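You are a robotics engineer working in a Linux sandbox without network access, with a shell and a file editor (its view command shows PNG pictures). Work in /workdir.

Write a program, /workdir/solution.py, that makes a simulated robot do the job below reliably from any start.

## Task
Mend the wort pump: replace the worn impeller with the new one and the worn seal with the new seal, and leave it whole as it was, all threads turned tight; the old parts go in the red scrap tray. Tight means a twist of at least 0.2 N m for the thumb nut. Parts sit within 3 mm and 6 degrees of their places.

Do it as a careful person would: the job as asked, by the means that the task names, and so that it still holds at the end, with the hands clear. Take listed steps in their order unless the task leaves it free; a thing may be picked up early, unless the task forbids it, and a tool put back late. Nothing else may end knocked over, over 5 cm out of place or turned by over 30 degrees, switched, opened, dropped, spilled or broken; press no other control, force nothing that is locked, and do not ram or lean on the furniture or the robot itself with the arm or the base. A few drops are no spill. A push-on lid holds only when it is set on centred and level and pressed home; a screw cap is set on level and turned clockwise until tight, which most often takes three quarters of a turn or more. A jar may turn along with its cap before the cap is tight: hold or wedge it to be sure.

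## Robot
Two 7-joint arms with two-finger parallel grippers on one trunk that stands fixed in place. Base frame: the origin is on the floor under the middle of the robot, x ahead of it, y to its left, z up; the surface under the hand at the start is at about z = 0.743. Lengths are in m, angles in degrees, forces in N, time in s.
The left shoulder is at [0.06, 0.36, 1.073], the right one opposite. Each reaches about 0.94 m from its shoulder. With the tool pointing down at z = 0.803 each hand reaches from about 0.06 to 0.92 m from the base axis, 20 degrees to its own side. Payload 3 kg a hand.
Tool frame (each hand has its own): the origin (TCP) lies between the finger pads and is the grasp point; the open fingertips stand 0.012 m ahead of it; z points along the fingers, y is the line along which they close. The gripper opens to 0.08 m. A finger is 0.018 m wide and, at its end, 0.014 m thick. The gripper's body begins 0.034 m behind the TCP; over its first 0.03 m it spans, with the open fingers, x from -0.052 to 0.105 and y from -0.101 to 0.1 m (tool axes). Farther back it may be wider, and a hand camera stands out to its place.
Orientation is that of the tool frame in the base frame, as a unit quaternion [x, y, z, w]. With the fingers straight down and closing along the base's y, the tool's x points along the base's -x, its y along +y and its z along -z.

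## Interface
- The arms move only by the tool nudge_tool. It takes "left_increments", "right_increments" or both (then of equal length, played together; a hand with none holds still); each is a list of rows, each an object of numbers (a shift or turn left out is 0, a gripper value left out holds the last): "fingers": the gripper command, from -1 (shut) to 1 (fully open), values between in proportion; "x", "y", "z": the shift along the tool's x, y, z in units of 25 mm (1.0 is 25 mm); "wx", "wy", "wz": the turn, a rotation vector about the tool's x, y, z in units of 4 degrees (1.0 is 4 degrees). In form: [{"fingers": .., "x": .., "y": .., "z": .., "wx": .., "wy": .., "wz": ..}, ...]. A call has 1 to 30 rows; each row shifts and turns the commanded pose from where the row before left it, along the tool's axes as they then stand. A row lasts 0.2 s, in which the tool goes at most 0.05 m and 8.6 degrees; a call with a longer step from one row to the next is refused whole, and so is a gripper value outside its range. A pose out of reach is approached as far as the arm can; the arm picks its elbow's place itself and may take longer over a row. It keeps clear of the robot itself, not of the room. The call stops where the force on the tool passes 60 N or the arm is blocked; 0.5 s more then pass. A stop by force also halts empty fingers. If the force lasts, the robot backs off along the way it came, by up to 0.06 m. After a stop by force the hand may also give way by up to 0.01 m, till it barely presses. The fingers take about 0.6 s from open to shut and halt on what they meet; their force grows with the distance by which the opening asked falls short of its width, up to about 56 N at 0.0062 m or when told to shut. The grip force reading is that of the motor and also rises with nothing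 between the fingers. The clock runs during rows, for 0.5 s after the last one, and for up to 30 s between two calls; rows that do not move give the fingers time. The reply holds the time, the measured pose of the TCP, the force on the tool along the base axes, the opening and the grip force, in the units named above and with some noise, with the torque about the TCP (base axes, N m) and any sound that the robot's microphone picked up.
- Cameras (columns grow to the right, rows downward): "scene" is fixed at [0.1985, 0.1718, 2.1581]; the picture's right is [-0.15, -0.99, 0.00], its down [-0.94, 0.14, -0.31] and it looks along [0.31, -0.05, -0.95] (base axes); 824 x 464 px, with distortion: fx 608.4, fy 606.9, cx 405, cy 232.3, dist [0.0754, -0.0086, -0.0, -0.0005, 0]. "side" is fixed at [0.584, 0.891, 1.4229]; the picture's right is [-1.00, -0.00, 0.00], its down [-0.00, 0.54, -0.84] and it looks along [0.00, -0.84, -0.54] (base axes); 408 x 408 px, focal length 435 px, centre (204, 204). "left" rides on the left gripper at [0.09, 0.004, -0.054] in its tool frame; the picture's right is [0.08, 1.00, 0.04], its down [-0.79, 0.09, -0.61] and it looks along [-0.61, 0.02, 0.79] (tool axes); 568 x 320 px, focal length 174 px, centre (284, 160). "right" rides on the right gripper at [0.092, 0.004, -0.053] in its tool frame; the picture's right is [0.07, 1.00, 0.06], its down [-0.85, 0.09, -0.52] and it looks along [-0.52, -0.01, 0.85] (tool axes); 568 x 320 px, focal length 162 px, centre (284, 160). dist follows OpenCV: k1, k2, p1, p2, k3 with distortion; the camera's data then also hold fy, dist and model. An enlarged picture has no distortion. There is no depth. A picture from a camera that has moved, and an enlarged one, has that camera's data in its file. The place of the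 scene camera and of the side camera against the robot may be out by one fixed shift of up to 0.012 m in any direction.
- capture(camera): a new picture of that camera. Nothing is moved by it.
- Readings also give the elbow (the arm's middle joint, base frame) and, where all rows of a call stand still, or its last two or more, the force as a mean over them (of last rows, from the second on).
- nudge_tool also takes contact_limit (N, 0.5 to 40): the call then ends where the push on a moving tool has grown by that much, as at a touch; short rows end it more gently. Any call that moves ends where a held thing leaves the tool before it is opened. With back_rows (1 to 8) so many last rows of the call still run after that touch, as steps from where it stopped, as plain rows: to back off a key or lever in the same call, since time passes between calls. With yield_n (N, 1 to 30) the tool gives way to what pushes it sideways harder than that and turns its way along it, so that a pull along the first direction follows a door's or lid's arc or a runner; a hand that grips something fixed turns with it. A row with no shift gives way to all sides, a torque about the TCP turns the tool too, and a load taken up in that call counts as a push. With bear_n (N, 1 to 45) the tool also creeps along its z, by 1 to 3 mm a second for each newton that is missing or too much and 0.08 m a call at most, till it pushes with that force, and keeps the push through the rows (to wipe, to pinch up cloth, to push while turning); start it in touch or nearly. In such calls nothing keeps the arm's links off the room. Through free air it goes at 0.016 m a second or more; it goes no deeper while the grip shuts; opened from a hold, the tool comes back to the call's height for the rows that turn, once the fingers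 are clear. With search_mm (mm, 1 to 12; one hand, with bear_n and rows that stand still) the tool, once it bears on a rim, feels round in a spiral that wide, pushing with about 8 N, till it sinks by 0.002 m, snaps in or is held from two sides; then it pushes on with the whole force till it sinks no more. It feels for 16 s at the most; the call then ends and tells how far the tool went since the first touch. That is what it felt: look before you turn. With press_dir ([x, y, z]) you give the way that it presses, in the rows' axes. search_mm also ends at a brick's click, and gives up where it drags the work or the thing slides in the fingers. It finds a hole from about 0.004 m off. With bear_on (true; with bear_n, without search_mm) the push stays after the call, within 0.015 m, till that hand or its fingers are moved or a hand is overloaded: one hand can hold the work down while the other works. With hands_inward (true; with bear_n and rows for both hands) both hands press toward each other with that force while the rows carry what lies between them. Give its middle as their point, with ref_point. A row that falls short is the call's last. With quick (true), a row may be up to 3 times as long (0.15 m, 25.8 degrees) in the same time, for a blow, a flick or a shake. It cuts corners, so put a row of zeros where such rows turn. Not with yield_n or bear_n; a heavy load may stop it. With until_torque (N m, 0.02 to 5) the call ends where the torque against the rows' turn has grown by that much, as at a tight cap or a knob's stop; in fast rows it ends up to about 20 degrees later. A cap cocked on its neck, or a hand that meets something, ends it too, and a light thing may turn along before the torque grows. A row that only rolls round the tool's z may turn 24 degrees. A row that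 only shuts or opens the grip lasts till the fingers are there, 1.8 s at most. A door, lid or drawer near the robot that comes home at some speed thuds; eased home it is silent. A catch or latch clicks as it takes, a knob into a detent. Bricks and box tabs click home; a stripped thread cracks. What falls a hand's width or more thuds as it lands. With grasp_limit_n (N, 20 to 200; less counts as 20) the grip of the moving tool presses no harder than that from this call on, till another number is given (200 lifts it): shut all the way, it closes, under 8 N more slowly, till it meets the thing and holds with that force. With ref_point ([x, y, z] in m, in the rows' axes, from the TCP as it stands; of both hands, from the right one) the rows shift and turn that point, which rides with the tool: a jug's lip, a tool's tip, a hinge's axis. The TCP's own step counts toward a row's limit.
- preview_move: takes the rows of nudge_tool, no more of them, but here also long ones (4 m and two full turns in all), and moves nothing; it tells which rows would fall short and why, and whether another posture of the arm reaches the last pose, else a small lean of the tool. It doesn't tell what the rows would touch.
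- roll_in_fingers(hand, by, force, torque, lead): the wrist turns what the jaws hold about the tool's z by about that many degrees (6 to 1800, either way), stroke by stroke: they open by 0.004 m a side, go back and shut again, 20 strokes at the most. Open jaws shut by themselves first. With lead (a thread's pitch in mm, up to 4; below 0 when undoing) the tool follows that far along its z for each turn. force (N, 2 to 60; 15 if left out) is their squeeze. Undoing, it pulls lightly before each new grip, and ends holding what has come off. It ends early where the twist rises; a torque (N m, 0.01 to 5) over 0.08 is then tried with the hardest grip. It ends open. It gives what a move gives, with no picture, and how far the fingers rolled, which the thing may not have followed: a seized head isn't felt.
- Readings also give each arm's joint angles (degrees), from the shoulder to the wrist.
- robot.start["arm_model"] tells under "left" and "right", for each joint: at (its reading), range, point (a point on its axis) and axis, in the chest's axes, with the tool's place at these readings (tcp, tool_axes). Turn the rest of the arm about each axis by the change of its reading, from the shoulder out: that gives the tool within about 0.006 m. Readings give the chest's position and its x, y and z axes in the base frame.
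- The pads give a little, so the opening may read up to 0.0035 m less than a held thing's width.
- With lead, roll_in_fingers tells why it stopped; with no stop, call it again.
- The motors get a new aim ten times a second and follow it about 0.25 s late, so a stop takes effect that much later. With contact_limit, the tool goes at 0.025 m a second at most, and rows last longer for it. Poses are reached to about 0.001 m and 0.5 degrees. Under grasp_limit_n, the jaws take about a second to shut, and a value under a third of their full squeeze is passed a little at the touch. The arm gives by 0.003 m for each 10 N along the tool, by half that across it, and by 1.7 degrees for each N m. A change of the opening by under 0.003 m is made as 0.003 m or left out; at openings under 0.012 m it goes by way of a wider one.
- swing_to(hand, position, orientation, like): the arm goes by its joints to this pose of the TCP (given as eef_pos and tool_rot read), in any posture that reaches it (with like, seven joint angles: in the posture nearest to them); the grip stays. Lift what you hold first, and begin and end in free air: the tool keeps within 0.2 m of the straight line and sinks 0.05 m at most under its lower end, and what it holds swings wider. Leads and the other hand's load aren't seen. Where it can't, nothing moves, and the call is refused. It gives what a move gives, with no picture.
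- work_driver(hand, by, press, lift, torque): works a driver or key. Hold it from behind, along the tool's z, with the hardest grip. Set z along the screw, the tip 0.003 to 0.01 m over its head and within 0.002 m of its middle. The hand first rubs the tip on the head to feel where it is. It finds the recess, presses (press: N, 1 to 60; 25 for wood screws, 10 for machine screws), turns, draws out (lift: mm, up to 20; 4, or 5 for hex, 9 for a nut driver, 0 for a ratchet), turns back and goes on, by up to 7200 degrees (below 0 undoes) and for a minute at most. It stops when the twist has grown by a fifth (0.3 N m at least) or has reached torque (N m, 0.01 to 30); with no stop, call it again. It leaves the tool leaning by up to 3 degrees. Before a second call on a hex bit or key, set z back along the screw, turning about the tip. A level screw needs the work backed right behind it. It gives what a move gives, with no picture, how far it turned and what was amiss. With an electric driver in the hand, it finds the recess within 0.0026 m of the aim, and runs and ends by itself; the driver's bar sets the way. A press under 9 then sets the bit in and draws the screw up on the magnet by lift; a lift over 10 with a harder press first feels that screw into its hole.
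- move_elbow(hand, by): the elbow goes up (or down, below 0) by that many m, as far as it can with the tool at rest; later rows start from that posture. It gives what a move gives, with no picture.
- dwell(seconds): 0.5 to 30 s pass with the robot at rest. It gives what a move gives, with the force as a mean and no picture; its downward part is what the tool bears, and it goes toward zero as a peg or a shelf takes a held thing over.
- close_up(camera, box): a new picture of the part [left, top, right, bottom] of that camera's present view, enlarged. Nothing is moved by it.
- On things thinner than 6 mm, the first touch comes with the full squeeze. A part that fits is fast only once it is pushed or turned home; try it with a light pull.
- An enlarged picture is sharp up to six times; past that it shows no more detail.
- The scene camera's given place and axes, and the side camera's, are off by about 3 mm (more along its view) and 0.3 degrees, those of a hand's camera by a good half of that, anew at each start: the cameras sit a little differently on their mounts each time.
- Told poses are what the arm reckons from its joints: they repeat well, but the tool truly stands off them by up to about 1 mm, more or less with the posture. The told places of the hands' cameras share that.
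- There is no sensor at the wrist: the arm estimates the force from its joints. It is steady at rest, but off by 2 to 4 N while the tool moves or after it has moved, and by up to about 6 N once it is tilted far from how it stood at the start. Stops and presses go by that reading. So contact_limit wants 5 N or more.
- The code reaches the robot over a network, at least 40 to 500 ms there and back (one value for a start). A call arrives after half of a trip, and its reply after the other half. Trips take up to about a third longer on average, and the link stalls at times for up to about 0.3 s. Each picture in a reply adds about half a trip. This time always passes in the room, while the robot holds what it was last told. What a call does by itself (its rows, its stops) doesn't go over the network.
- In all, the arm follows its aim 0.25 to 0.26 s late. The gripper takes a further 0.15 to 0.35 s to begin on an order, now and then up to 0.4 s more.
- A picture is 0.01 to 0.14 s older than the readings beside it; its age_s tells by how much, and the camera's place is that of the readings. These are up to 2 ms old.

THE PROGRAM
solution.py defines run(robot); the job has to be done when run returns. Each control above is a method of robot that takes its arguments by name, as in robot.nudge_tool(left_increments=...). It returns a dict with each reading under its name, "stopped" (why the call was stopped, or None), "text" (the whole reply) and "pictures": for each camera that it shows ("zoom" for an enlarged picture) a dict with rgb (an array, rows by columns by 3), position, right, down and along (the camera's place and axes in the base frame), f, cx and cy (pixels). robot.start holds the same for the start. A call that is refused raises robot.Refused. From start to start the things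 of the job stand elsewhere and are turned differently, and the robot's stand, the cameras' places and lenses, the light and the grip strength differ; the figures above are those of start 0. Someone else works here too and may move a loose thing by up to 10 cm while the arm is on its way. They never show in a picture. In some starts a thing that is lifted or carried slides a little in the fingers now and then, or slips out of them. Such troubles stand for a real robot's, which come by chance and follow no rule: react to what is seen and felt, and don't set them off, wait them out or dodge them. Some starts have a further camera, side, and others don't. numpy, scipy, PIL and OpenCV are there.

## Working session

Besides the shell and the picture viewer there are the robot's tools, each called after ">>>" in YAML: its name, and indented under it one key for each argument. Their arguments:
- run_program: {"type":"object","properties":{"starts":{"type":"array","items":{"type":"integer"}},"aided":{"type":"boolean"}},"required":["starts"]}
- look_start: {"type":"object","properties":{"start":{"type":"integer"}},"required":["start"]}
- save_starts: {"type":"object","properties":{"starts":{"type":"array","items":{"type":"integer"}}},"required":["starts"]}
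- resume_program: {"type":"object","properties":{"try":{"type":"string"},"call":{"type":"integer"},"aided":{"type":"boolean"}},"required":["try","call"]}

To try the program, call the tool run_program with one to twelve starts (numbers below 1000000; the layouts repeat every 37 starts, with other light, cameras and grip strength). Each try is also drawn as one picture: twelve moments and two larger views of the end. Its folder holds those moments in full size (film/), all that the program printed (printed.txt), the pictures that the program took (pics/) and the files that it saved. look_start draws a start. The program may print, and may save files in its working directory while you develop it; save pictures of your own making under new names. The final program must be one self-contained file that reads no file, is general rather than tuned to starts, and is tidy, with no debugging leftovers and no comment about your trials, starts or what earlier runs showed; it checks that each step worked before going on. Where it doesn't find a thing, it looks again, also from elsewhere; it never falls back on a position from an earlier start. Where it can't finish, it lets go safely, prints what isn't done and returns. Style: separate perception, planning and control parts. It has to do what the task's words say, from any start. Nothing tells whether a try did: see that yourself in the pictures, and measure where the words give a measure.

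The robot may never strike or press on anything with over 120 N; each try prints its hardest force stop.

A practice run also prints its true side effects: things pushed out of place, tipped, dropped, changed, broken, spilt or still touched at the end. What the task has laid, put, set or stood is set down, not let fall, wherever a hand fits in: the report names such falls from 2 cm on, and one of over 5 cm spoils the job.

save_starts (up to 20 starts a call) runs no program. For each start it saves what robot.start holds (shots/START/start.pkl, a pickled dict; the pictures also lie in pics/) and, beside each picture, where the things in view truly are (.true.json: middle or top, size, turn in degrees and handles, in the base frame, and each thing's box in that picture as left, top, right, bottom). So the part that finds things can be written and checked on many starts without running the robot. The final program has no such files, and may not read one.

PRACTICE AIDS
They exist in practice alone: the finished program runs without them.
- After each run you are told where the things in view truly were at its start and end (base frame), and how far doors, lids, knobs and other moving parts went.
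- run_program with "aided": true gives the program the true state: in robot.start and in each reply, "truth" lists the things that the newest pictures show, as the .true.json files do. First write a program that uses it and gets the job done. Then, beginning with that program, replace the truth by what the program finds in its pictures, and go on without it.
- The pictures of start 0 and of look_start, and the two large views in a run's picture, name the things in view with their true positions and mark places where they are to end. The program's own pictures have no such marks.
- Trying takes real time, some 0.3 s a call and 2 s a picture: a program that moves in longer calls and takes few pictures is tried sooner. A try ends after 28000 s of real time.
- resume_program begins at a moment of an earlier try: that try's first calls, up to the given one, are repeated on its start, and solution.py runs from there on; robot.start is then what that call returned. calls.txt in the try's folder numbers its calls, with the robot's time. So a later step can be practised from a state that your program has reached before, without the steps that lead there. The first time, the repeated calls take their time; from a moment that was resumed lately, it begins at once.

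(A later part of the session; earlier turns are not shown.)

```bash
cd /workdir && cat src/6_job.py
```

```text
TIGHT = 0.3         # the twist that a tight nut must bear, in N m: more than is asked, since the reading is rough
LIGHT, FIRM = 0.008, 0.027      # how far the hand lags behind its aim in a light push and in a firm one
NUT_GRIP = 30       # the squeeze for running a nut down: the pads slip before the thread is strained, in N


class Repair:
    """The steps of the job."""

    def __init__(self, robot):
        self.hands = Handler(robot)
        self.parts = {}

    bench = property(lambda self: self.hands.bench)
    pump = property(lambda self: self.bench.pump)
    fitter = property(lambda self: self.hands.fitter)

    def steps(self):
        nuts = [f'nut {number}' for number in (1, 2, 3)]
        return ([('survey the table', self.survey)]
                + [(f'take {nut} off', self.remove_nut, nut) for nut in nuts]
                + [('take the cover off', self.remove_cover),
                   ('scrap the worn impeller', self.scrap_impeller), ('scrap the worn seal', self.scrap_seal),
                   ('fit the new impeller', self.fit_impeller), ('fit the new seal', self.fit_seal),
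                   ('put the cover on', self.fit_cover)]
                + [(f'put {nut} on', self.fit_nut, nut) for nut in nuts]
                + [('tighten the nuts', self.tighten, nuts), ('draw the hands back', self.hands.rest)])

    def survey(self):
        self.hands.calibrate()
        knobs = self.hands.survey()
        bench, pump = self.bench, self.pump
        impeller_seat, seal_seat = Seat(pump.axis(IMPELLER_Z), pump.outlet + 23), Seat(pump.axis(SEAT_Z + SEAL.height), 0.0)
        parts = [(f'nut {index + 1}', NUT, Seat(top, 0.0)) for index, top in enumerate(knobs)]
        parts += [('cover', COVER, Seat(pump.axis(COVER_Z), pump.outlet)),
                  ('worn impeller', IMPELLER, impeller_seat), ('worn seal', SEAL, seal_seat)]
        bench.parts = [Part(name, kind, pump.scale, seat, fitted=True) for name, kind, seat in parts]
        for part in (Part('new impeller', IMPELLER, pump.scale, impeller_seat), Part('new seal', SEAL, pump.scale, seal_seat)):
            self.hands.search(part)
            bench.adopt(part)
        self.parts = {part.name: part for part in bench.parts}

    # ---- Nuts

    def reach_for_nut(self, nut, undoing):
        """Plan the strokes and bring the open fingers round the knob, ready for the first."""
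        strokes = plan_strokes(self.hands.reaches(self.fitter), nut.top, self.bench.posts(nut))
        arm = self.hands.arms[strokes.reach.side]
        grip = Pose(nut.top - nut.grip_depth * UP, strokes.low if undoing else strokes.high, strokes.lean)
        self.hands.go(arm, raised(grip, 0.035), nut.grip_width + 0.008)
        arm.move(raised(grip, 0.02))
        if arm.creep(raised(grip, 0.004)):
            raise Trouble(f'the fingers did not get round {nut.name}')
        return arm, strokes

    @staticmethod
    def surround_nut(arm, nut, yaw):
        """Turn the open fingers back to this yaw and lower them round the knob."""
        if arm.aim.yaw != yaw:
            arm.roll(yaw)
        arm.move(arm.aim._replace(pos=nut.top - nut.grip_depth * UP))

    @staticmethod
    def grip_nut(arm, nut, force):
        if abs(arm.shut(force) - nut.grip_width) > 0.003:
            raise Trouble(f'{nut.name} is not between the fingers')
        nut.top = arm.centred(nut.top)

    @staticmethod
    def release_nut(arm, nut):
        """Returns the twist that the nut bore: by so much the reading falls as the fingers open."""
        nut.top, twist = arm.centred(nut.top), arm.twist
        arm.open(nut.grip_width + 0.008)
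        twist -= arm.twist
        arm.fly([arm.aim._replace(pos=nut.top + 0.003 * UP)])
        return twist

    def remove_nut(self, name):
        nut, entered = self.parts[name], self.pump.axis(NUT_ENTERED_Z)[2]
        if not nut.fitted:
            return
        arm, (_, _, low, high) = self.reach_for_nut(nut, True)
        for _ in range(int(12 * 360 / (high - low))):
            self.surround_nut(arm, nut, low)
            self.grip_nut(arm, nut, FULL_GRIP)
            rise = np.clip(entered - nut.top[2], 0, PITCH * (high - low) / 360)
            arm.roll(high, rise)
            nut.top = nut.top + rise * UP
            if arm.push(-0.004) and arm.push(-0.008):
                break
            self.release_nut(arm, nut)
        else:
            raise Trouble(f'{name} does not come off')
        nut.seat = Seat(at(nut.top, entered), 0.0)
        nut.top, nut.fitted = arm.pos + nut.grip_depth * UP, False
        arm.hold = Hold(nut, arm.pos, arm.axes)
        arm.move(raised(arm.aim, 0.025))
        self.hands.gauge(arm)
        self.hands.park(arm, [arm.reach])

    def fit_nut(self, name):
        nut = self.parts[name]
        seat = nut.seat.top
        if not nut.fitted:
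            reach, lean, _, high = plan_strokes(self.hands.reaches(self.fitter), seat, self.bench.posts(nut))
            arm = self.hands.arms[reach.side]
            self.hands.bring(nut, arm, lean)
            self.hands.go(arm, raised(arm.hold.pose_for(seat, high), 0.06))
            self.hands.gauge(arm)
            _, _, low, high = plan_strokes([reach], seat, self.bench.posts(nut), [arm.hold.lean])
            self.enter(arm, arm.hold.pose_for(seat, high), 0.003, 10)
            arm.follow([raised(arm.hold.pose_for(nut.top, yaw), -0.002 - PITCH * (high - yaw) / 360)
                        for yaw in np.arange(high, low, -8)], until_torque=1.0)
            if arm.push(-0.008):
                raise Trouble(f'{name} did not catch its thread')
            nut.top, nut.axes, nut.fitted = seat - PITCH * (high - arm.aim.yaw) / 360 * UP, np.eye(3), True
            self.release_nut(arm, nut)
        self.wind_down(nut, nut.top[2] - self.pump.axis(NUT_SEATED_Z + 0.0015)[2], NUT_GRIP)

    def wind_down(self, nut, depth, force):
        """Turn a nut clockwise as far as would sink it by this depth. Returns the twist that it bore at the end."""
        arm, (_, _, low, high) = self.reach_for_nut(nut, False)
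        count, twist = int(np.ceil(360 * depth / PITCH / (high - low))), 0.0
        for _ in range(count):
            self.surround_nut(arm, nut, high)
            self.grip_nut(arm, nut, force)
            arm.roll(high - 360 * depth / PITCH / count, -depth / count)
            nut.top = at(nut.top, max(nut.top[2] - depth / count, self.pump.axis(NUT_SEATED_Z)[2]))
            twist = self.release_nut(arm, nut)
        return twist

    def feel_gaps(self, nuts):
        """How far each nut stands above the cover, by touching their tops and the cover's."""
        tops = [part.top for part in [self.parts['cover']] + nuts]
        lean = least_lean(self.fitter.reach, tops)
        inlet, *heights = (self.hands.feel_height(self.fitter, [top], lean) for top in tops)
        for nut, height in zip(nuts, heights):
            nut.top = at(nut.top, height)
        return np.array(heights) - inlet + (COVER_Z - NUT_SEATED_Z) * self.pump.scale

    def tighten(self, names):
        """Bring the nuts to one height and go round them a little at a time, until each has twice borne the twist.

        A nut that got ahead of the others would tip the cover, and be forced back when they follow.
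        """
        nuts = [self.parts[name] for name in names]
        gaps, proofs = self.feel_gaps(nuts), np.zeros(len(nuts))
        depths = gaps - min(gaps.min(), 0.0003)
        for lap in range(2 * TRIES):
            proofs += [self.wind_down(nut, depth, NUT_GRIP + 4 * lap) > TIGHT for nut, depth in zip(nuts, depths)]
            if proofs.min() >= 2:
                break
            depths = np.full(len(nuts), PITCH * (60 + 7 * lap) / 360)
        if proofs.min() < 2 or self.feel_gaps(nuts).max() > 0.0015:
            raise Trouble('the nuts do not get tight on the cover')

    # ---- Cover and impeller

    def enter(self, arm, home, depth, force):
        """Lower the held part toward its home pose, feeling for the way in, until it is less than depth above it."""
        self.hands.go(arm, raised(home, depth + 0.02))
        arm.touch(raised(home, -0.004))
        if arm.pos[2] > home.pos[2] + depth:
            arm.push(0.003)
        if arm.pos[2] > home.pos[2] + depth:
            arm.feel_for_hole(force, 5)
        if not home.pos[2] - 0.003 < arm.pos[2] < home.pos[2] + depth:
            raise Trouble(f'the {arm.hold.part.name} does not find its way in')

    def press_home(self, home, opening, lag):
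        """Press with the fingertips until the hand lags by so much at most. Returns whether it stalls at the home pose."""
        arm = self.fitter
        self.hands.go(arm, raised(home, 0.03), opening)
        arm.touch(home)
        stalled = arm.press(home.pos[2], lag)
        arm.move(raised(home, 0.03))
        return stalled

    def over_seat(self, part, period):
        """Carry the held part over its seat and see how it sits in the hand. Returns the hand's pose for home."""
        arm, (top, yaw) = self.fitter, part.seat
        poses = [arm.hold.pose_for(top, turned) for turned in arm.reach.yaws(top, period, yaw - arm.hold.turn)]
        home = best_pose(arm.reach, poses, self.bench.posts(part), opening_for(part))
        if not home:
            raise Trouble(f'the {part.name} sits badly in the hand')
        self.hands.go(arm, raised(home, 0.07))
        self.hands.gauge(arm)
        return arm.hold.pose_for(top, home.yaw + wrap(yaw - arm.hold.turn - home.yaw, period))

    def cover_grip_cost(self, pose):
        """The camera should face the cover's three lugs, and the wrist must have that turn over the pump too."""
        turn = wrap(pose.yaw - self.parts['cover'].yaw)
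        over = [Pose(self.pump.foot, yaw, 0.0) for yaw in self.fitter.reach.yaws(self.pump.foot, 360, self.pump.outlet + turn)]
        return abs(turn) / 60 if over and self.fitter.reach.strain(over[0]) < 0.93 else np.inf

    def draw_off(self, part, height, cost=None):
        """Grip a part of the pump and pull it straight up. If it was in its seat, the grip tells best where that is."""
        arm = self.hands.seize(part, self.fitter, cost=cost)
        if apart(part.top, part.seat.top) < 0.003:
            part.seat = Seat(part.top, part.yaw)
        if arm.move(raised(arm.aim, height), step=0.004) or arm.aim.pos[2] - arm.pos[2] > 0.003:
            raise Trouble(f'the {part.name} does not come off')
        part.fitted = False
        return arm

    def expect(self, part):
        if not self.hands.look_on_pump(part):
            part.lost = True
            raise Trouble(f'the {part.name} was not seen on the pump')

    def remove_cover(self):
        if self.parts['cover'].fitted:
            arm = self.draw_off(self.parts['cover'], 0.035, self.cover_grip_cost)
            self.hands.park(arm, [arm.reach])

    def fit_cover(self):
        arm, cover = self.fitter, self.parts['cover']
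        self.hands.bring(cover, arm, cost=self.cover_grip_cost)
        self.insert(cover, self.over_seat(cover, 360), 0.005, 20, 0.012)
        self.expect(cover)
        if abs(wrap(cover.yaw - cover.seat.yaw)) > 10 or not self.press_top(cover, LIGHT):
            raise Trouble('the cover does not sit as it did')

    def scrap_impeller(self):
        worn = self.parts['worn impeller']
        if worn.fitted:
            self.draw_off(worn, 0.08)
            self.parts['new impeller'].seat = worn.seat
        self.hands.scrap(worn)

    def fit_impeller(self):
        impeller = self.parts['new impeller']
        if impeller.fitted:
            arm = self.draw_off(impeller, 0.08)
            self.hands.park(arm, [arm.reach])
        self.hands.bring(impeller, self.fitter)
        self.insert(impeller, self.over_seat(impeller, 60), impeller.height - 0.002, 30, FIRM)
        if not self.press_top(impeller, FIRM):
            raise Trouble('the new impeller is not home')

    def insert(self, part, home, depth, force, lag):
        """Enter the held part, push it home and let go."""
        arm = self.fitter
        self.enter(arm, home, depth, force)
        if not arm.press(home.pos[2], lag):
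            raise Trouble(f'the {part.name} does not go home')
        self.hands.let_go(arm)
        part.top, part.axes, part.fitted = part.seat.top, about_z(part.yaw), True

    def press_top(self, part, lag):
        return self.press_home(Pose(part.seat.top + FINGERTIP * UP, self.fitter.aim.yaw, 0.0), 0.012, lag)

    # ---- Seals

    def over_spigot(self, across, height):
        """The fitter's pose with its fingertips at this height of the pump, either side of the axis in this direction."""
        reach, point = self.fitter.reach, self.pump.axis(height) + FINGERTIP * UP
        return min((Pose(point, yaw, 0.0) for yaw in reach.yaws(point, 180, across + 90)), key=reach.strain)

    def grip_rim(self, seal, way, height):
        """Shut the fingers lightly on either side of the spigot. Returns whether the seal is between them."""
        arm, grip = self.fitter, self.over_spigot(way, height)
        self.hands.go(arm, raised(grip, 0.04), 2 * seal.radius + 0.01)
        return not arm.creep(grip) and abs(arm.shut(25) - 2 * seal.radius) < 0.004

    def lift_seal(self, seal):
        """Lift a seal off the spigot by its rim and leave it on top, off centre."""
        arm, way = self.fitter, self.pump.outlet + BETWEEN_STUDS[0]
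        if self.grip_rim(seal, way, SEAT_Z + 0.001):
            arm.move(raised(arm.aim, 0.0105 * seal.scale), step=0.005)
            arm.move(shifted(arm.aim, 0.008 * heading(way)), step=0.005)
        self.hands.let_go(arm, 2 * seal.radius + 0.006)

    def shove_seal(self, seal):
        """Push a seal that hangs on the spigot farther off centre, until there is room for a finger inside its high side."""
        arm, way = self.fitter, bearing(seal.top - self.pump.foot)
        pose = self.over_spigot(way + 90, SPIGOT_Z + 0.002)
        start, end = (shifted(pose, (offset - seal.radius - 0.009) * heading(way))
                      for offset in (apart(seal.top, self.pump.foot) - 0.003, 0.0195 * seal.scale))
        self.hands.go(arm, raised(start, 0.03), 0.0)
        if not arm.creep(start):
            arm.creep(end, 0.003)
            arm.move(shifted(arm.aim, -0.002 * heading(way)))

    def pick_seal_off(self, seal):
        """Take a seal off the pump by its wall."""
        arm = self.fitter
        for _ in range(2 * TRIES):
            grip = plan_perched_grip(arm.reach, seal, self.bench)
            if grip:
                self.hands.go(arm, raised(grip, HOVER), opening_for(seal))
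                if self.hands.grasp(arm, seal, grip):
                    seal.fitted = False
                    if not arm.creep(raised(arm.aim, 0.04)):
                        return
                    seal.fitted = True
                    self.hands.let_go(arm)
            elif 0.005 < apart(seal.top, self.pump.foot):
                self.shove_seal(seal)
            else:
                self.lift_seal(seal)
            self.expect(seal)
        raise Trouble(f'the {seal.name} does not come off')

    def scrap_seal(self):
        worn = self.parts['worn seal']
        if worn.fitted:
            if not worn.felt:
                self.expect(worn)
            self.pick_seal_off(worn)
        self.hands.scrap(worn)

    def fit_seal(self):
        """Lay the seal on the pump, then coax it over the spigot according to how it is seen to lie."""
        seal, pressed = self.parts['new seal'], False
        if not seal.fitted:
            self.hands.bring(seal, self.fitter)
            self.lay_seal(seal)
        for _ in range(2 * TRIES):
            self.expect(seal)
            sunk = self.pump.axis(SPIGOT_Z)[2] - seal.foot[2]
            dip = seal.radius * np.sin(np.radians(seal.tilt))
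            low = self.pump.between_studs(bearing(seal.top - self.pump.foot + seal.radius * seal.axes[:, 2]))
            if plan_perched_grip(self.fitter.reach, seal, self.bench):
                self.pick_seal_off(seal)
                self.lay_seal(seal)
            elif seal.tilt > 5 and sunk + dip > 0.0035:
                self.right_seal(seal, low, min(sunk + dip - 0.003, 0.008))
            elif not self.press_seal(seal, low, FIRM if pressed and sunk - dip > 0.001 else LIGHT):
                self.centre_seal(seal, low)
                pressed = True
            elif not self.hands.look_on_pump(seal) or seal.tilt < 4:
                seal.top, seal.axes = seal.seat.top, np.eye(3)
                return
        raise Trouble('the new seal does not go home')

    def lay_seal(self, seal):
        """Lower the seal round the impeller as far as the finger inside it can go, and let it slide down."""
        arm, impeller = self.fitter, self.parts['new impeller']
        top = impeller.top + (FINGERTIP + 0.0008 + seal.grip_depth) * UP
        poses = [arm.hold.pose_for(top, yaw) for yaw in arm.reach.yaws(top, 10)]
        pose = best_pose(arm.reach, poses, self.pump_studs(), 0.012)
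        if not pose:
            raise Trouble('the new seal sits badly in the hand')
        self.hands.go(arm, raised(pose, 0.025))
        self.hands.gauge(arm)
        pose = arm.hold.pose_for(top, pose.yaw)
        arm.move(raised(pose, 0.012))
        arm.creep(pose._replace(pos=at(pose.pos, impeller.top[2] + FINGERTIP + 0.0008)))
        self.hands.let_go(arm, 0.012)
        seal.top, seal.fitted = self.pump.axis(SPIGOT_Z), True

    def right_seal(self, seal, way, lift):
        """A seal that rides on the spigot's edge slips over it when a finger holds its low side to the spigot and lifts."""
        arm, centred = self.fitter, self.over_spigot(way, SEAT_Z + 0.001)
        start, pressed = shifted(centred, at(seal.top - self.pump.foot, 0)), shifted(centred, -0.0085 * heading(way))
        self.hands.go(arm, raised(start, 0.035), 2 * seal.radius + 0.012)
        if not arm.creep(start):
            corners = [start, pressed, raised(pressed, lift), raised(centred, lift)]
            arm.follow([pose for a, b in zip(corners, corners[1:]) for pose in line(a, b, 0.001, 8) + [b]])

    def centre_seal(self, seal, way):
        """Take a seal that lies on top of the spigot by its rim and rub it round until it slips down."""
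        if self.grip_rim(seal, way, SPIGOT_Z - 0.004):
            self.fitter.stir(0.003, 0.0025)
        self.hands.let_go(self.fitter, 2 * seal.radius + 0.008)

    def press_seal(self, seal, way, lag):
        """Press on the seal's wall in two directions. Returns whether it is home in both."""
        return all(self.press_home(self.over_spigot(across, SEAT_Z + SEAL.height), 2 * seal.radius - seal.grip_width, lag)
                   for across in (way, self.pump.between_studs(way + 90)))

    def pump_studs(self):
        return np.column_stack([self.pump.studs(STUD_Z), np.full(3, 0.003)])


def attempt(action, *arguments):
    """Returns what went wrong, or None. A picture that nothing can be fitted to counts as a setback too."""
    try:
        action(*arguments)
    except (Trouble, ValueError, IndexError) as setback:
        print(f'Setback: {setback}.')
        return setback
    return None


def run(robot):
    repair = Repair(robot)
    hands, steps, setbacks = repair.hands, repair.steps(), []
    while steps and len(setbacks) < TRIES and not any(isinstance(setback, Missing) for setback in setbacks):
        setback = (setbacks and attempt(hands.recover)) or attempt(*steps[0][1:])
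        steps, setbacks = (steps, setbacks + [setback]) if setback else (steps[1:], [])
    if not steps:
        print('The pump is mended.')
        return
    for action in (hands.free_hands, hands.lower_loads, hands.rest) if hands.bench else ():
        attempt(action)
    print('Not done: ' + ', '.join(step[0] for step in steps) + '.')
```

```bash
cd /workdir && cat dev/harness.py dev/mk.sh dev/ed.py dev/off.py dev/s.sh dev/l.sh dev/r.sh
```

```text
# ---- development only
import pickle, traceback, time, copy, os, sys
np.set_printoptions(suppress=True, precision=4, linewidth=200)
_log = open('log.txt', 'w'); TRUTH = {}; FRESH = set(); CALLS = [0]; CLOCK = [0]; REP = [None]; DEPTH = [0]; AGE = {}
def log(*a):
    _log.write('%4d %4.0f ' % (CALLS[0], CLOCK[0]) + ' ' * DEPTH[0] + ' '.join(str(x) for x in a) + '\n'); _log.flush()
mm = lambda v: (np.asarray(v, float) * 1000).round(1)
def tname(part): return 'thumb nut' if part.kind == NUT else 'pump cover' if part.kind == COVER else part.name
def tmid(t):
    c = np.array(t.get('centre', t.get('top')))
    if t['name'] == 'pump cover' and t['tilt'] < 10: c = c - 0.0063 * heading(t['yaw'])
    return c
def true_of(part):
    ts = TRUTH.get(tname(part))
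    if not ts or part.top is None: return None
    return min(ts, key=lambda t: np.linalg.norm(tmid(t) - part.middle))
def vs(part):
    t = true_of(part)
    if part.top is None: return part.name + ' nowhere'
    s = f'{part.name} {part.middle.round(3)} tilt {part.tilt:.0f}'
    if t is None: return s
    dy = wrap(part.yaw - t['yaw'] - 23, 60) if part.kind == IMPELLER else wrap(part.yaw - t['yaw']) if part.kind == COVER else 0
    return s + f'/{t["tilt"]} ERR {mm(part.middle - tmid(t))}' + (f' dy {dy:.1f}' if dy else '') + ('' if tname(part) in FRESH else ' (stale)')
INHAND = {}; SUP = ['']
def note(rep):
    tr = rep.get('truth')
    if not tr: return
    if isinstance(tr, dict): tr = tr.get('things', [])
    new = {}
    for t in tr: new.setdefault(t['name'], []).append(t)
    arms = list(REP[0].hands.arms.values()) if REP[0] else []
    for n, ts in new.items():
        if n in TRUTH and len(ts) <= len(TRUTH[n]):
            for t in ts:
                o = min(TRUTH[n], key=lambda o: np.linalg.norm(tmid(o) - tmid(t)))
                if np.linalg.norm(tmid(o) - tmid(t)) > 0.006 and all(np.linalg.norm(a.pos - tmid(t)) > 0.05 for a in arms): log('!MOVED', n, tmid(o), '->', tmid(t), o['yaw'], t['yaw'], t.get('tilt'))
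    TRUTH.update(new); FRESH.clear(); FRESH.update(new)
    for a in arms:
        if a.hold and tname(a.hold.part) in FRESH:
            t = min(TRUTH[tname(a.hold.part)], key=lambda t: np.linalg.norm(tmid(t) - a.pos)); loc = (tmid(t) - a.pos) @ a.axes
            if np.linalg.norm(loc) < 0.06:
                if a.side in INHAND and (np.linalg.norm(loc - INHAND[a.side][0]) > 0.0022 or abs(t['tilt'] - INHAND[a.side][1]) > 2): log('!SLID', t['name'], mm(INHAND[a.side][0]), mm(loc), 'tilt', INHAND[a.side][1], t['tilt']); del INHAND[a.side]
                INHAND.setdefault(a.side, (loc, t['tilt']))
        elif not a.hold: INHAND.pop(a.side, None)
def nut_yaw(p):
    ts = [t for t in TRUTH.get('thumb nut', []) if np.linalg.norm(tmid(t) - p) < 0.04]
    return 'ny=%.0f ' % ts[0]['yaw'] if ts else ''
_call = Link.call; _raw = open('raw.txt', 'w')
def call(self, name, **k):
    CALLS[0] += 1
    try: rep = _call(self, name, **k)
    except Refusal as e: CALLS[0] -= 1; log('REFUSED', str(e)[:120], str(k)[:100]); raise
    CLOCK[0] = self.readings['clock']; note(rep)
    side = 'left' if 'left_increments' in k else 'right'; r = self.readings
    if name == 'nudge_tool':
        rows = k[side + '_increments']
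        _raw.write(f"{CALLS[0]} {side[0]} n={len(rows)} dz={sum(q.get('z', 0) for q in rows) * 25:.1f} wz={sum(q.get('wz', 0) for q in rows) * 4:.0f} f={rows[0].get('fingers', '')!s:.5} {[v for n, v in k.items() if 'incr' not in n]} p={r[side + '_eef_pos']} F={r[side + '_ft_force']} T={r[side + '_torque'][2]} w={r[side + '_width']} q={np.round(r[side + '_joint angles'])[[0, 1, 2, 6]].astype(int)} {nut_yaw(r[side + '_eef_pos'])}{(rep['stopped'] or '')[29:90]}\n"); _raw.flush()
    for l in rep.get('text', '').split('\n'):
        if 'out of reach' in l or 'passed its limit' in l or 'sound' in l.lower() or 'heard' in l.lower() or 'search_mm' in k and ('felt' in l or 'search' in l): log('TEXT', l[:250])
    return rep
Link.call = call
_cview = Camera._view
def cview(self, picture):
    v = _cview(self, picture); v.call = CALLS[0]; v.cam = self.name; return v
Camera._view = cview
def plain(x):
    if isinstance(x, View):
        d = {k: v for k, v in x.__dict__.items() if k in ('place', 'axes', 'focal', 'centre', 'dist', 'hand', 'call', 'cam')}; d['shape'] = x.rgb.shape; return ('@View', d)
    if isinstance(x, tuple) and hasattr(x, '_fields'): return ('@' + type(x).__name__, [plain(v) for v in x])
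    if isinstance(x, (Part, Pump, Bench, Hold, Reach)): return ('@' + type(x).__name__, plain(x.__dict__))
    if isinstance(x, dict): return {k: plain(v) for k, v in x.items()}
    if isinstance(x, (list, tuple)): return type(x)(plain(v) for v in x)
    return x
def record(fn):
    f = globals()[fn]
    def g(*a, **k):
        args = plain(a); t0 = time.process_time(); out = f(*a, **k)
        with open('rec.pkl', 'ab') as h: pickle.dump(dict(fn=fn, args=args, out=plain(out), truth=copy.deepcopy(TRUTH), fresh=set(FRESH), call=CALLS[0]), h)
        if isinstance(out, list) and out and isinstance(out[0], Sighting): SUP[:] = ['sup %.2f' % out[0].support]
        return out
    globals()[fn] = g
for fn in [n for n in list(globals()) if n.startswith('find_') and n != 'find_part'] + ['measure_pump', 'map_table']: record(fn)
STALL = [0]; _press = Arm.press
def press(self, *a):
    out = _press(self, *a); STALL[0] = self.pos[2]; return out
Arm.press = press
def trace(cls, name):
    f = getattr(cls, name)
    def g(self, *a, **k):
        part = next((x for x in a if isinstance(x, Part)), None) or next((x.hold.part for x in a if isinstance(x, Arm) and x.hold), None)
        arm = next((x for x in a if isinstance(x, Arm)), None); before = part and part.top; DEPTH[0] += 1
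        try: out = f(self, *a, **k)
        finally: DEPTH[0] -= 1
        arm = out if isinstance(out, Arm) else arm
        log(name, out if isinstance(out, (bool, np.bool_)) else round(out, 4) if isinstance(out, float) else mm(out) if isinstance(out, np.ndarray) else '', f'{arm.side[0]} y{arm.aim.yaw:.0f} l{arm.aim.lean:.0f} w{arm.width * 1000:.1f}' if arm else '', vs(part) if part else '', 'mv %s' % mm(part.top - before) if name in ('accept', 'gauge') and before is not None else '', 'z %.1f' % (1000 * (STALL[0] - a[0].pos[2])) if name == 'press_home' else '', SUP[0] if name == 'gauge' else sys._getframe(1).f_code.co_name + ' %.2f' % max([s.support for s in a[1]] + [0]) if name == 'accept' else '')
        return out
    setattr(cls, name, g)
for n in ('accept', 'gauge', 'grasp', 'check_tray', 'feel_height'):
    if hasattr(Handler, n): trace(Handler, n)
for n in ('enter', 'wind_down', 'lift_seal', 'shove_seal', 'feel_gaps', 'right_seal', 'centre_seal', 'press_home'):
    if hasattr(Repair, n): trace(Repair, n)
class Pk(pickle.Pickler):
    def persistent_id(self, o):
        if isinstance(o, Link): return 'link'
        if isinstance(o, type) and globals().get(o.__name__) is o: return 'g:' + o.__name__
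        if isinstance(o, Kind): return 'g:' + next(n for n in ('NUT', 'COVER', 'IMPELLER', 'SEAL') if globals()[n] == o)
        if isinstance(o, np.ndarray) and o.ndim > 1 and o.size > 100000: return 'z:' + repr(o.shape)
def save_state(rep):
    with open('state_%d.pkl' % CALLS[0], 'wb') as h: Pk(h).dump(rep.__dict__)
def load_state(path, link):
    class Un(pickle.Unpickler):
        def persistent_load(self, i): return link if i == 'link' else globals()[i[2:]] if i[0] == 'g' else np.zeros(eval(i[2:]), np.float32)
    return Un(open(path, 'rb')).load()
_attempt = attempt
def attempt(action, *a):
    def g(*a):
        try: action(*a)
        except Trouble as t: log('TROUBLE', t); raise
        except Exception: log('CRASH', traceback.format_exc()); raise
    return _attempt(g, *a)
_steps = Repair.steps; RESUME = None; UNTIL = None; HOOK = {}
_init = Repair.__init__
def init(self, robot):
    if not RESUME: return _init(self, robot)
    self.__dict__.update(load_state('/workdir/runs/%s/state_%d.pkl' % RESUME[:2], Link(robot))); CALLS[0] = RESUME[1]
Repair.__init__ = init
def steps(self):
    REP[0] = self; link = self.hands.scene.link; note(link.robot.start)
    def wrap_step(title, f):
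        def g(*a):
            DEPTH[0] = 0; log('=====', title); save_state(self)
            if title in HOOK: HOOK[title](self)
            f(*a)
            if title.startswith('survey') and TRUTH:
                log('pump', self.pump.foot, round(self.pump.scale, 4), round(self.pump.outlet, 1), 'table err', mm(self.pump.foot[2] - TRUTH['new impeller'][0]['foot_top_z'][0]), 'fitter', self.fitter.side, 'clutter', len(self.bench.clutter))
                for p in self.bench.parts: log('  ', vs(p))
        return g
    out = [(t, wrap_step(t, f), *a) for t, f, *a in _steps(self)]; titles = [s[0] for s in out]
    return out[titles.index(RESUME[2]) if RESUME else 0:titles.index(UNTIL) + 1 if UNTIL else None]
Repair.steps = steps
cd /workdir; cat src/*.py dev/harness.py > solution.py; [ -n "$1" ] && printf '%s\n' "$1" >> solution.py; python3 -m py_compile solution.py; python3 -m pyflakes solution.py 2>/dev/null | head
def sub(f,a,b):
    f='/workdir/'+f; s=open(f).read(); assert s.count(a)==1,(f,a,s.count(a)); open(f,'w').write(s.replace(a,b))
def between(f,a,b,new):
    f='/workdir/'+f; s=open(f).read(); assert s.count(a)==1,(f,a,s.count(a)); i=s.index(a); j=s.index(b,i+1) if b else len(s); open(f,'w').write(s[:i]+new+s[j:])
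H,V,P,L,C,J,K='src/1_head.py','src/2a_view.py','src/2b_parts.py','src/3_plan.py','src/4_control.py','src/5_handling.py','src/6_job.py'
import glob,pickle,sys,os,time,json
import numpy as np, cv2
np.set_printoptions(suppress=True,precision=4,linewidth=200)
exec(''.join(open(f).read() for f in sorted(glob.glob('/workdir/src/*.py'))))
def load(f):
    d=pickle.load(open(f,'rb')); v=View.__new__(View); v.__dict__.update(d['view']); v.rgb=cv2.imdecode(v.rgb,1).astype(np.float32); d['view']=v; d['file']=f
    return v,d
def files(tag,runs='*'): return sorted(glob.glob(f'/workdir/runs/{runs}/v[0-9][0-9][0-9]_{tag}.pkl'))
def true_top(t): return np.array([*t['centre'][:2], t['foot_top_z'][1]])
def true_pump(T):
    nuts=np.array([t['centre'] for t in T['thumb nut']]); cv=T['pump cover'][0]
    table=T['new impeller'][0]['foot_top_z'][0]; k=(cv['foot_top_z'][1]-table)/COVER_Z
    if len(nuts)==3: foot=at((nuts-STUD_CIRCLE*k*heading(cv['yaw']+STUD_ANGLES).mean(0)).mean(0),table)
    else: foot=at(cv['centre']-0.006*k*heading(cv['yaw']),table)
    return Pump(foot,k,cv['yaw'])
def run_pump(f): return true_pump(pickle.load(open(sorted(glob.glob(os.path.dirname(f)+'/v*_scene.pkl'))[0],'rb'))['truth'])
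def name(f): return f.split('/')[-2].replace('_start','s')+'/'+f.split('/')[-1][1:4]
def sheet(ims,cols,w,labels=None,out='/workdir/view/a.png'):
    o=[]
    for i,im in enumerate(ims):
        im=np.clip(im,0,255).astype(np.uint8)
        if im.ndim==2: im=np.dstack([im]*3)
        im=cv2.resize(im[:,:,::-1],(w,int(im.shape[0]*w/im.shape[1])),interpolation=cv2.INTER_AREA if w<im.shape[1] else cv2.INTER_CUBIC)
        if labels: cv2.putText(im,str(labels[i]),(3,12),0,0.4,(0,255,255),1)
        o.append(im)
    rows=[]
    for i in range(0,len(o),cols):
        r=o[i:i+cols]; h=max(x.shape[0] for x in r)
        rows.append(np.hstack([np.pad(x,((0,h-x.shape[0]),(0,0),(0,0))) for x in r]+[np.zeros((h,w,3),np.uint8)]*(cols-len(r))))
    cv2.imwrite(out,np.vstack(rows))
def ortho(v,c,half,step):
    g=np.arange(-half,half+step/2,step); P=c+np.stack(np.meshgrid(g,g,[0.],indexing='ij'),-1)[:,:,0]
    u=v.pixels(P).astype(np.float32); return cv2.remap(v.rgb,u[...,0],u[...,1],cv2.INTER_LINEAR)
def dots(im,v,P,col=(0,255,0)):
    for u in v.pixels(np.reshape(P,(-1,3))): 
        if 0<=u[0]<im.shape[1]-.5 and 0<=u[1]<im.shape[0]-.5: cv2.circle(im,(int(round(u[0])),int(round(u[1]))),1,col,-1)
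    return im
def crop(v,P,size=400,gamma=0.7):
    u=v.pixels(P); m=(u.min(0)+u.max(0))/2; h=min(np.ptp(u,axis=0).max()*0.62,300); s=size/(2*h)
    im=cv2.warpAffine(255*(v.rgb/255)**gamma,np.array([[s,0,size/2-s*m[0]],[0,s,size/2-s*m[1]]]),(size,size),flags=cv2.INTER_CUBIC)
    for q,ok in zip((u-m)*s+size/2,v.shows(P)): cv2.circle(im,(int(round(q[0])),int(round(q[1]))),1,(0,255,0) if ok else (255,0,0),-1)
    return im
import functools
@functools.lru_cache(None)
def picmap(run):
    cs=[int(l.split()[0]) for l in open(run+'/calls.txt') if 'capture' in l or 'close_up' in l]
    fs=sorted([f for f in glob.glob(run+'/pics/*.png') if '/000_' not in f.split('pics')[1]],key=lambda f:int(os.path.basename(f).split('_')[0]))
    return dict(zip(cs[::-1],fs[::-1]))
def unplain(x,run):
    if isinstance(x,tuple) and len(x)==2 and isinstance(x[0],str) and x[0].startswith('@'):
        c=globals()[x[0][1:]]
        if c is View:
            v=View.__new__(View); v.__dict__.update(x[1]); n=v.call
            fs=[f'{run}/pics/000_{v.cam}.png'] if n==0 else [picmap(run)[n]]
            v.file=fs[0]; v.rgb=cv2.imread(fs[0])[:,:,::-1].astype(np.float32); return v
        if issubclass(c,tuple):
            o=c(*[unplain(v,run) for v in x[1]])
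            return min((NUT,COVER,IMPELLER,SEAL),key=lambda k:abs(k.radius-o.radius)) if c is Kind else o
        o=c.__new__(c); o.__dict__.update(unplain(x[1],run)); return o
    if isinstance(x,dict): return {k:unplain(v,run) for k,v in x.items()}
    if isinstance(x,(list,tuple)): return type(x)(unplain(v,run) for v in x)
    return x
def recs(pat,fn=None,test=None):
    for run in sorted(glob.glob(f'/workdir/runs/{pat}')):
        if not os.path.exists(run+'/rec.pkl'): continue
        with open(run+'/rec.pkl','rb') as h:
            while True:
                try: r=pickle.load(h)
                except EOFError: break
                r['run']=run; r['name']=next((a[1]['name'] for a in r['args'] if isinstance(a,tuple) and isinstance(a[0],str) and a[0]=='@Part'),None); r['id']=run.split('/')[-1].replace('_start','s')+'/%d'%r['call']
                if (fn is None or r['fn'] in fn) and (test is None or test(r)):
                    r['args']=unplain(r['args'],run); r['out']=unplain(r['out'],run); yield r
def tname(part): return 'thumb nut' if part.kind == NUT else 'pump cover' if part.kind == COVER else part.name
def tmid(t):
    c=np.array(t.get('centre',t.get('top')))
    return c-0.0063*heading(t['yaw']) if t['name']=='pump cover' and t['tilt']<10 else c
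def serr(r,part,s):
    m=s.top-part.height/2*s.axes[:,2]; ts=r['truth'].get(tname(part))
    if not ts: return np.zeros(3)*np.nan,None
    t=min(ts,key=lambda t:np.linalg.norm(tmid(t)-m)); return ((m-tmid(t))*1000).round(1),t
def show(v,part,s,size=300):
    return crop(v,carried(outline_of(part)((v.place-s.top)@s.axes),s.top,s.axes)[:,0],size)
def state(run,call=None):
    fs=sorted(glob.glob(f'/workdir/runs/{run}/state_*.pkl'),key=lambda f:int(f.split('_')[-1][:-4])); f=fs[-1] if call is None else f'/workdir/runs/{run}/state_{call}.pkl'
    class Un(pickle.Unpickler):
        def persistent_load(self,i): return None if i=='link' else globals()[i[2:]] if i[0]=='g' else np.zeros(eval(i[2:]),np.float32)
    o=Repair.__new__(Repair); o.__dict__.update(Un(open(f,'rb')).load()); return o
# s.sh RUNPREFIX : summary
for r in /workdir/runs/$1*; do echo "## $(basename $r) $(tail -1 $r/log.txt | cut -c1-50)"; grep -E "TROUBLE|CRASH|Error|TEXT|REFUSED|feel_gaps|False|!MOVED" $r/log.txt | grep -v "MOVED worn seal\|MOVED new seal" | sed 's/  */ /g; s/\[ /[/g; s/ \]/]/g; s/ mv \[0. 0. 0.\]//; s/^ *\([0-9]*\) [0-9]* /\1 /' | cut -c1-${W:-110} | head -${N:-12}; done
# l.sh RUN FROM TO [grep]
awk -v a=$2 -v b=$3 '$1>=a && $1<=b' /workdir/runs/$1/log.txt | grep -E "${4:-.}" | sed 's/  */ /g; s/\[ /[/g; s/ \]/]/g; s/ mv \[0. 0. 0.\]//; s/^ *\([0-9]*\) [0-9]* /\1 /' | cut -c1-${W:-135}
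# r.sh RUN FROM TO
awk -v a=$2 -v b=$3 '$1>=a && $1<=b' /workdir/runs/$1/raw.txt | sed 's/ q=\[[^]]*\]//; s/ T=[^ ]*//; s/ n=[0-9]*//; s/ f= / /; s/ \[\]//; s/ wz=-\?0 / /; s/the force on the tool //; s/, / /g' | cut -c1-125
```

```bash
cd /workdir && W=150 sh dev/l.sh 057_start31 0 60 | head -20; W=150 sh dev/l.sh 057_start31 270 420 | head -30; echo; W=150 sh dev/l.sh 057_start27 0 60 "new imp|pump"; grep -n "=====" runs/057_start27/log.txt | head -20
```

```text
0 ===== survey the table
16 feel_height 0.9363 l y-19 l0 w11.5 
22 feel_height 0.7313 l y-26 l0 w11.5 
30 accept True new impeller [0.923 0.324 0.753] tilt 0/0 ERR [-0.8 -0.8 -0.1] dy -0.2 mv [259.5 172.7 -113.3] search 0.97
31 accept True new seal [0.627 0.316 0.742] tilt 0/0 ERR [1. 2.4 -7.2] mv [-36.7 164.8 -125.8] search 0.97
31 pump [0.6637 0.1515 0.7313] 0.9961 -79.3 table err 0.3 fitter left clutter 516
31 nut 1 [0.654 0.202 0.9] tilt 0/0 ERR [0.1 -0. 0.]
31 nut 2 [0.714 0.139 0.899] tilt 0/0 ERR [0.6 -0.2 0.2]
31 nut 3 [0.622 0.122 0.9] tilt 0/0 ERR [-0.1 -0.4 0.3]
31 cover [0.664 0.152 0.903] tilt 0/0 ERR [-0.1 -0.7 0.2] dy -0.3
31 worn impeller [0.664 0.152 0.866] tilt 0/0 ERR [-0.3 -0.5 0.1] dy -0.3
31 worn seal [0.664 0.152 0.868] tilt 0/0 ERR [-0.3 -0.5 0.6]
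31 new impeller [0.923 0.324 0.753] tilt 0/0 ERR [-0.8 -0.8 -0.1] dy -0.2
31 new seal [0.627 0.316 0.742] tilt 0/0 ERR [1. 2.4 -7.2]
31 ===== take nut 1 off
275 accept True worn impeller [0.609 -0.146 0.757] tilt 0/0 ERR [-0.3 -0.4 0.9] dy 6.5 mv [-0.2 0.2 0.] confirm 0.88
275 ===== scrap the worn seal
285 lift_seal worn seal [0.664 0.152 0.868] tilt 0/0 ERR [-0.3 -0.5 0.6] (stale) 
287 !MOVED worn seal [0.664 0.152 0.867] -> [0.676 0.14 0.873] -79.0 -78.0 21
291 accept True worn seal [0.681 0.14 0.866] tilt 21/21 ERR [5.4 0. -7.4] mv [18.2 -12.2 -2.2] look_on_pump 0.64
295 shove_seal worn seal [0.681 0.14 0.866] tilt 21/20 ERR [4.4 2. -6.4] 
302 accept True worn seal [0.673 0.139 0.876] tilt 19/20 ERR [-4. 1.5 4.3] mv [-8.4 -0.5 10.8] look_on_pump 0.64
308 gauge l y-27 l0 w4.1 worn seal [0.672 0.141 0.878] tilt 17/17 ERR [-0.4 0.9 0.9] mv [-1.2 1.7 1.6] sup 0.67
308 grasp True l y-27 l0 w4.1 worn seal [0.672 0.141 0.878] tilt 17/17 ERR [-0.4 0.9 0.9] 
311 !SLID worn seal [1.6 -26.6 11.3] [1.6 -27.4 10.8] tilt 17 0
312 gauge l y-27 l17 w4.1 worn seal [0.381 0.183 0.794] tilt 1/1 ERR [1.1 -0. 0.5] mv [1.1 -1.7 -0.6] sup 0.71
319 accept True worn seal [0.38 0.184 0.734] tilt 0/0 ERR [0.3 -0.6 -0.2] mv [0.2 0.5 0.] confirm 0.99
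325 accept True worn seal [0.38 0.184 0.734] tilt 0/0 ERR [-0.1 -0.9 -0.2] mv [-0.3 -0.3 0.] confirm 1.00
329 gauge r y105 l0 w4.4 worn seal [0.38 0.183 0.733] tilt 1/0 ERR [0.9 -0.9 -0.6] mv [-0.1 -1.1 -0.4] sup 0.97
329 grasp True r y105 l0 w4.4 worn seal [0.38 0.183 0.733] tilt 1/0 ERR [0.9 -0.9 -0.6] 
332 check_tray True r y120 l0 w4.4 worn seal [0.694 -0.161 0.8] tilt 1/0 ERR [0.7 -1. -0.3] 
333 gauge r y120 l0 w4.4 worn seal [0.693 -0.16 0.8] tilt 1/0 ERR [0.5 -0.4 -0.4] mv [-0.3 0.6 -0.] sup 0.93
340 accept True worn seal [0.69 -0.16 0.73] tilt 13/0 ERR [-3. 0.7 -6.8] mv [-3.4 0.3 -7.7] confirm 0.51
340 ===== fit the new impeller
344 accept True new impeller [0.923 0.324 0.753] tilt 0/0 ERR [-0.9 -0.7 -0.1] dy -0.1 mv [-0. 0.1 0.] search 0.77
368 accept True new impeller [0.923 0.324 0.753] tilt 0/0 ERR [-0.8 -0.7 -0.1] dy -0.2 search 0.58
392 accept True new impeller [0.614 -0.147 0.757] tilt 180/0 ERR [-310. -471.8 3.9] dy 25.1 mv [-309.2 -471.1 -39.1] search 0.53
395 accept False new impeller [0.614 -0.147 0.757] tilt 180/0 ERR [-310. -471.8 3.9] dy 25.1 confirm 0.00

27 accept True new impeller [0.858 -0.043 0.759] tilt 0/0 ERR [0.3 -0.7 0.] dy -0.5 mv [175.5 -115. -115.6] search 0.97
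32 pump [0.6828 0.0724 0.737] 1.0165 -79.5 table err 0.0 fitter left clutter 662
32 new impeller [0.858 -0.043 0.759] tilt 0/0 ERR [0.3 -0.7 0.] dy -0.5
1:   0    0 ===== survey the table
15:  32   60 ===== take nut 1 off
22: 101  222 ===== take nut 1 off
23: 101  222 ===== take nut 2 off
27: 178  388 ===== take nut 3 off
31: 242  528 ===== take the cover off
37: 261  569 ===== scrap the worn impeller
44: 279  606 ===== scrap the worn impeller
56: 318  692 ===== scrap the worn seal
64: 353  770 ===== scrap the worn seal
71: 372  813 ===== fit the new impeller
95:1597 6705 ===== fit the new impeller
```

```bash
cd /workdir && sh dev/r.sh 057_start1 418 432; grep -n "^42[3-6] " runs/057_start1/calls.txt | cut -c1-300; ls runs/057_start1 | head -30
```

```text
418 l dz=-0.1 wz=90 f=1.0 p=[0.6377 0.1641 1.0015] F=[1.2 0.5 0.2] w=0.0796 
420 l dz=0.0 wz=-180 f=1.0 p=[0.6377 0.1641 1.0012] F=[0.3 0.6 0.6] w=0.0796 
422 l dz=30.0 f=-0.7 p=[0.6377 0.1645 0.9715] F=[-0.7 -0.2 0.4] w=0.0119 
423 l dz=30.0 [7] p=[0.6381 0.1641 0.9416] F=[-0.3 0.4 4.3] w=0.0119 
424 l dz=3.0 p=[0.6381 0.1641 0.9416] F=[-2.0 1.0 8.6] w=0.0119 
425 l dz=3.0 p=[0.6381 0.1648 0.9415] F=[0.0 1.0 4.3] w=0.0119  passed its limit at 245 N (the reading
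426 l dz=3.0 p=[0.6382 0.1648 0.9415] F=[-2.2 1.7 9.8] w=0.0117 
427 l dz=3.0 p=[0.6382 0.1648 0.9415] F=[-4.9 2.6 15.5] w=0.0117 
428 l dz=-35.9 p=[0.6384 0.1642 0.9702] F=[-0.7 1.1 -0.2] w=0.0119 
429 l dz=-134.0 p=[0.6381 0.1647 1.1053] F=[-0.4 -0.5 0.2] w=0.0119 
431 l dz=271.0 f=0.053 p=[0.456 0.0945 0.8343] F=[1.7 0.7 1.5] w=0.0418 
423:423 753.5 s nudge_tool
424:424 754.5 s nudge_tool
425:425 755.9 s nudge_tool
426:426 756.8 s nudge_tool
calls.txt
film
film.png
log.txt
pics
printed.txt
raw.txt
rec.pkl
solution.py
state_0.pkl
state_103.pkl
state_174.pkl
state_245.pkl
state_264.pkl
state_284.pkl
state_326.pkl
state_33.pkl
state_352.pkl
state_396.pkl
state_428.pkl
state_480.pkl
state_532.pkl
state_584.pkl
state_750.pkl
```

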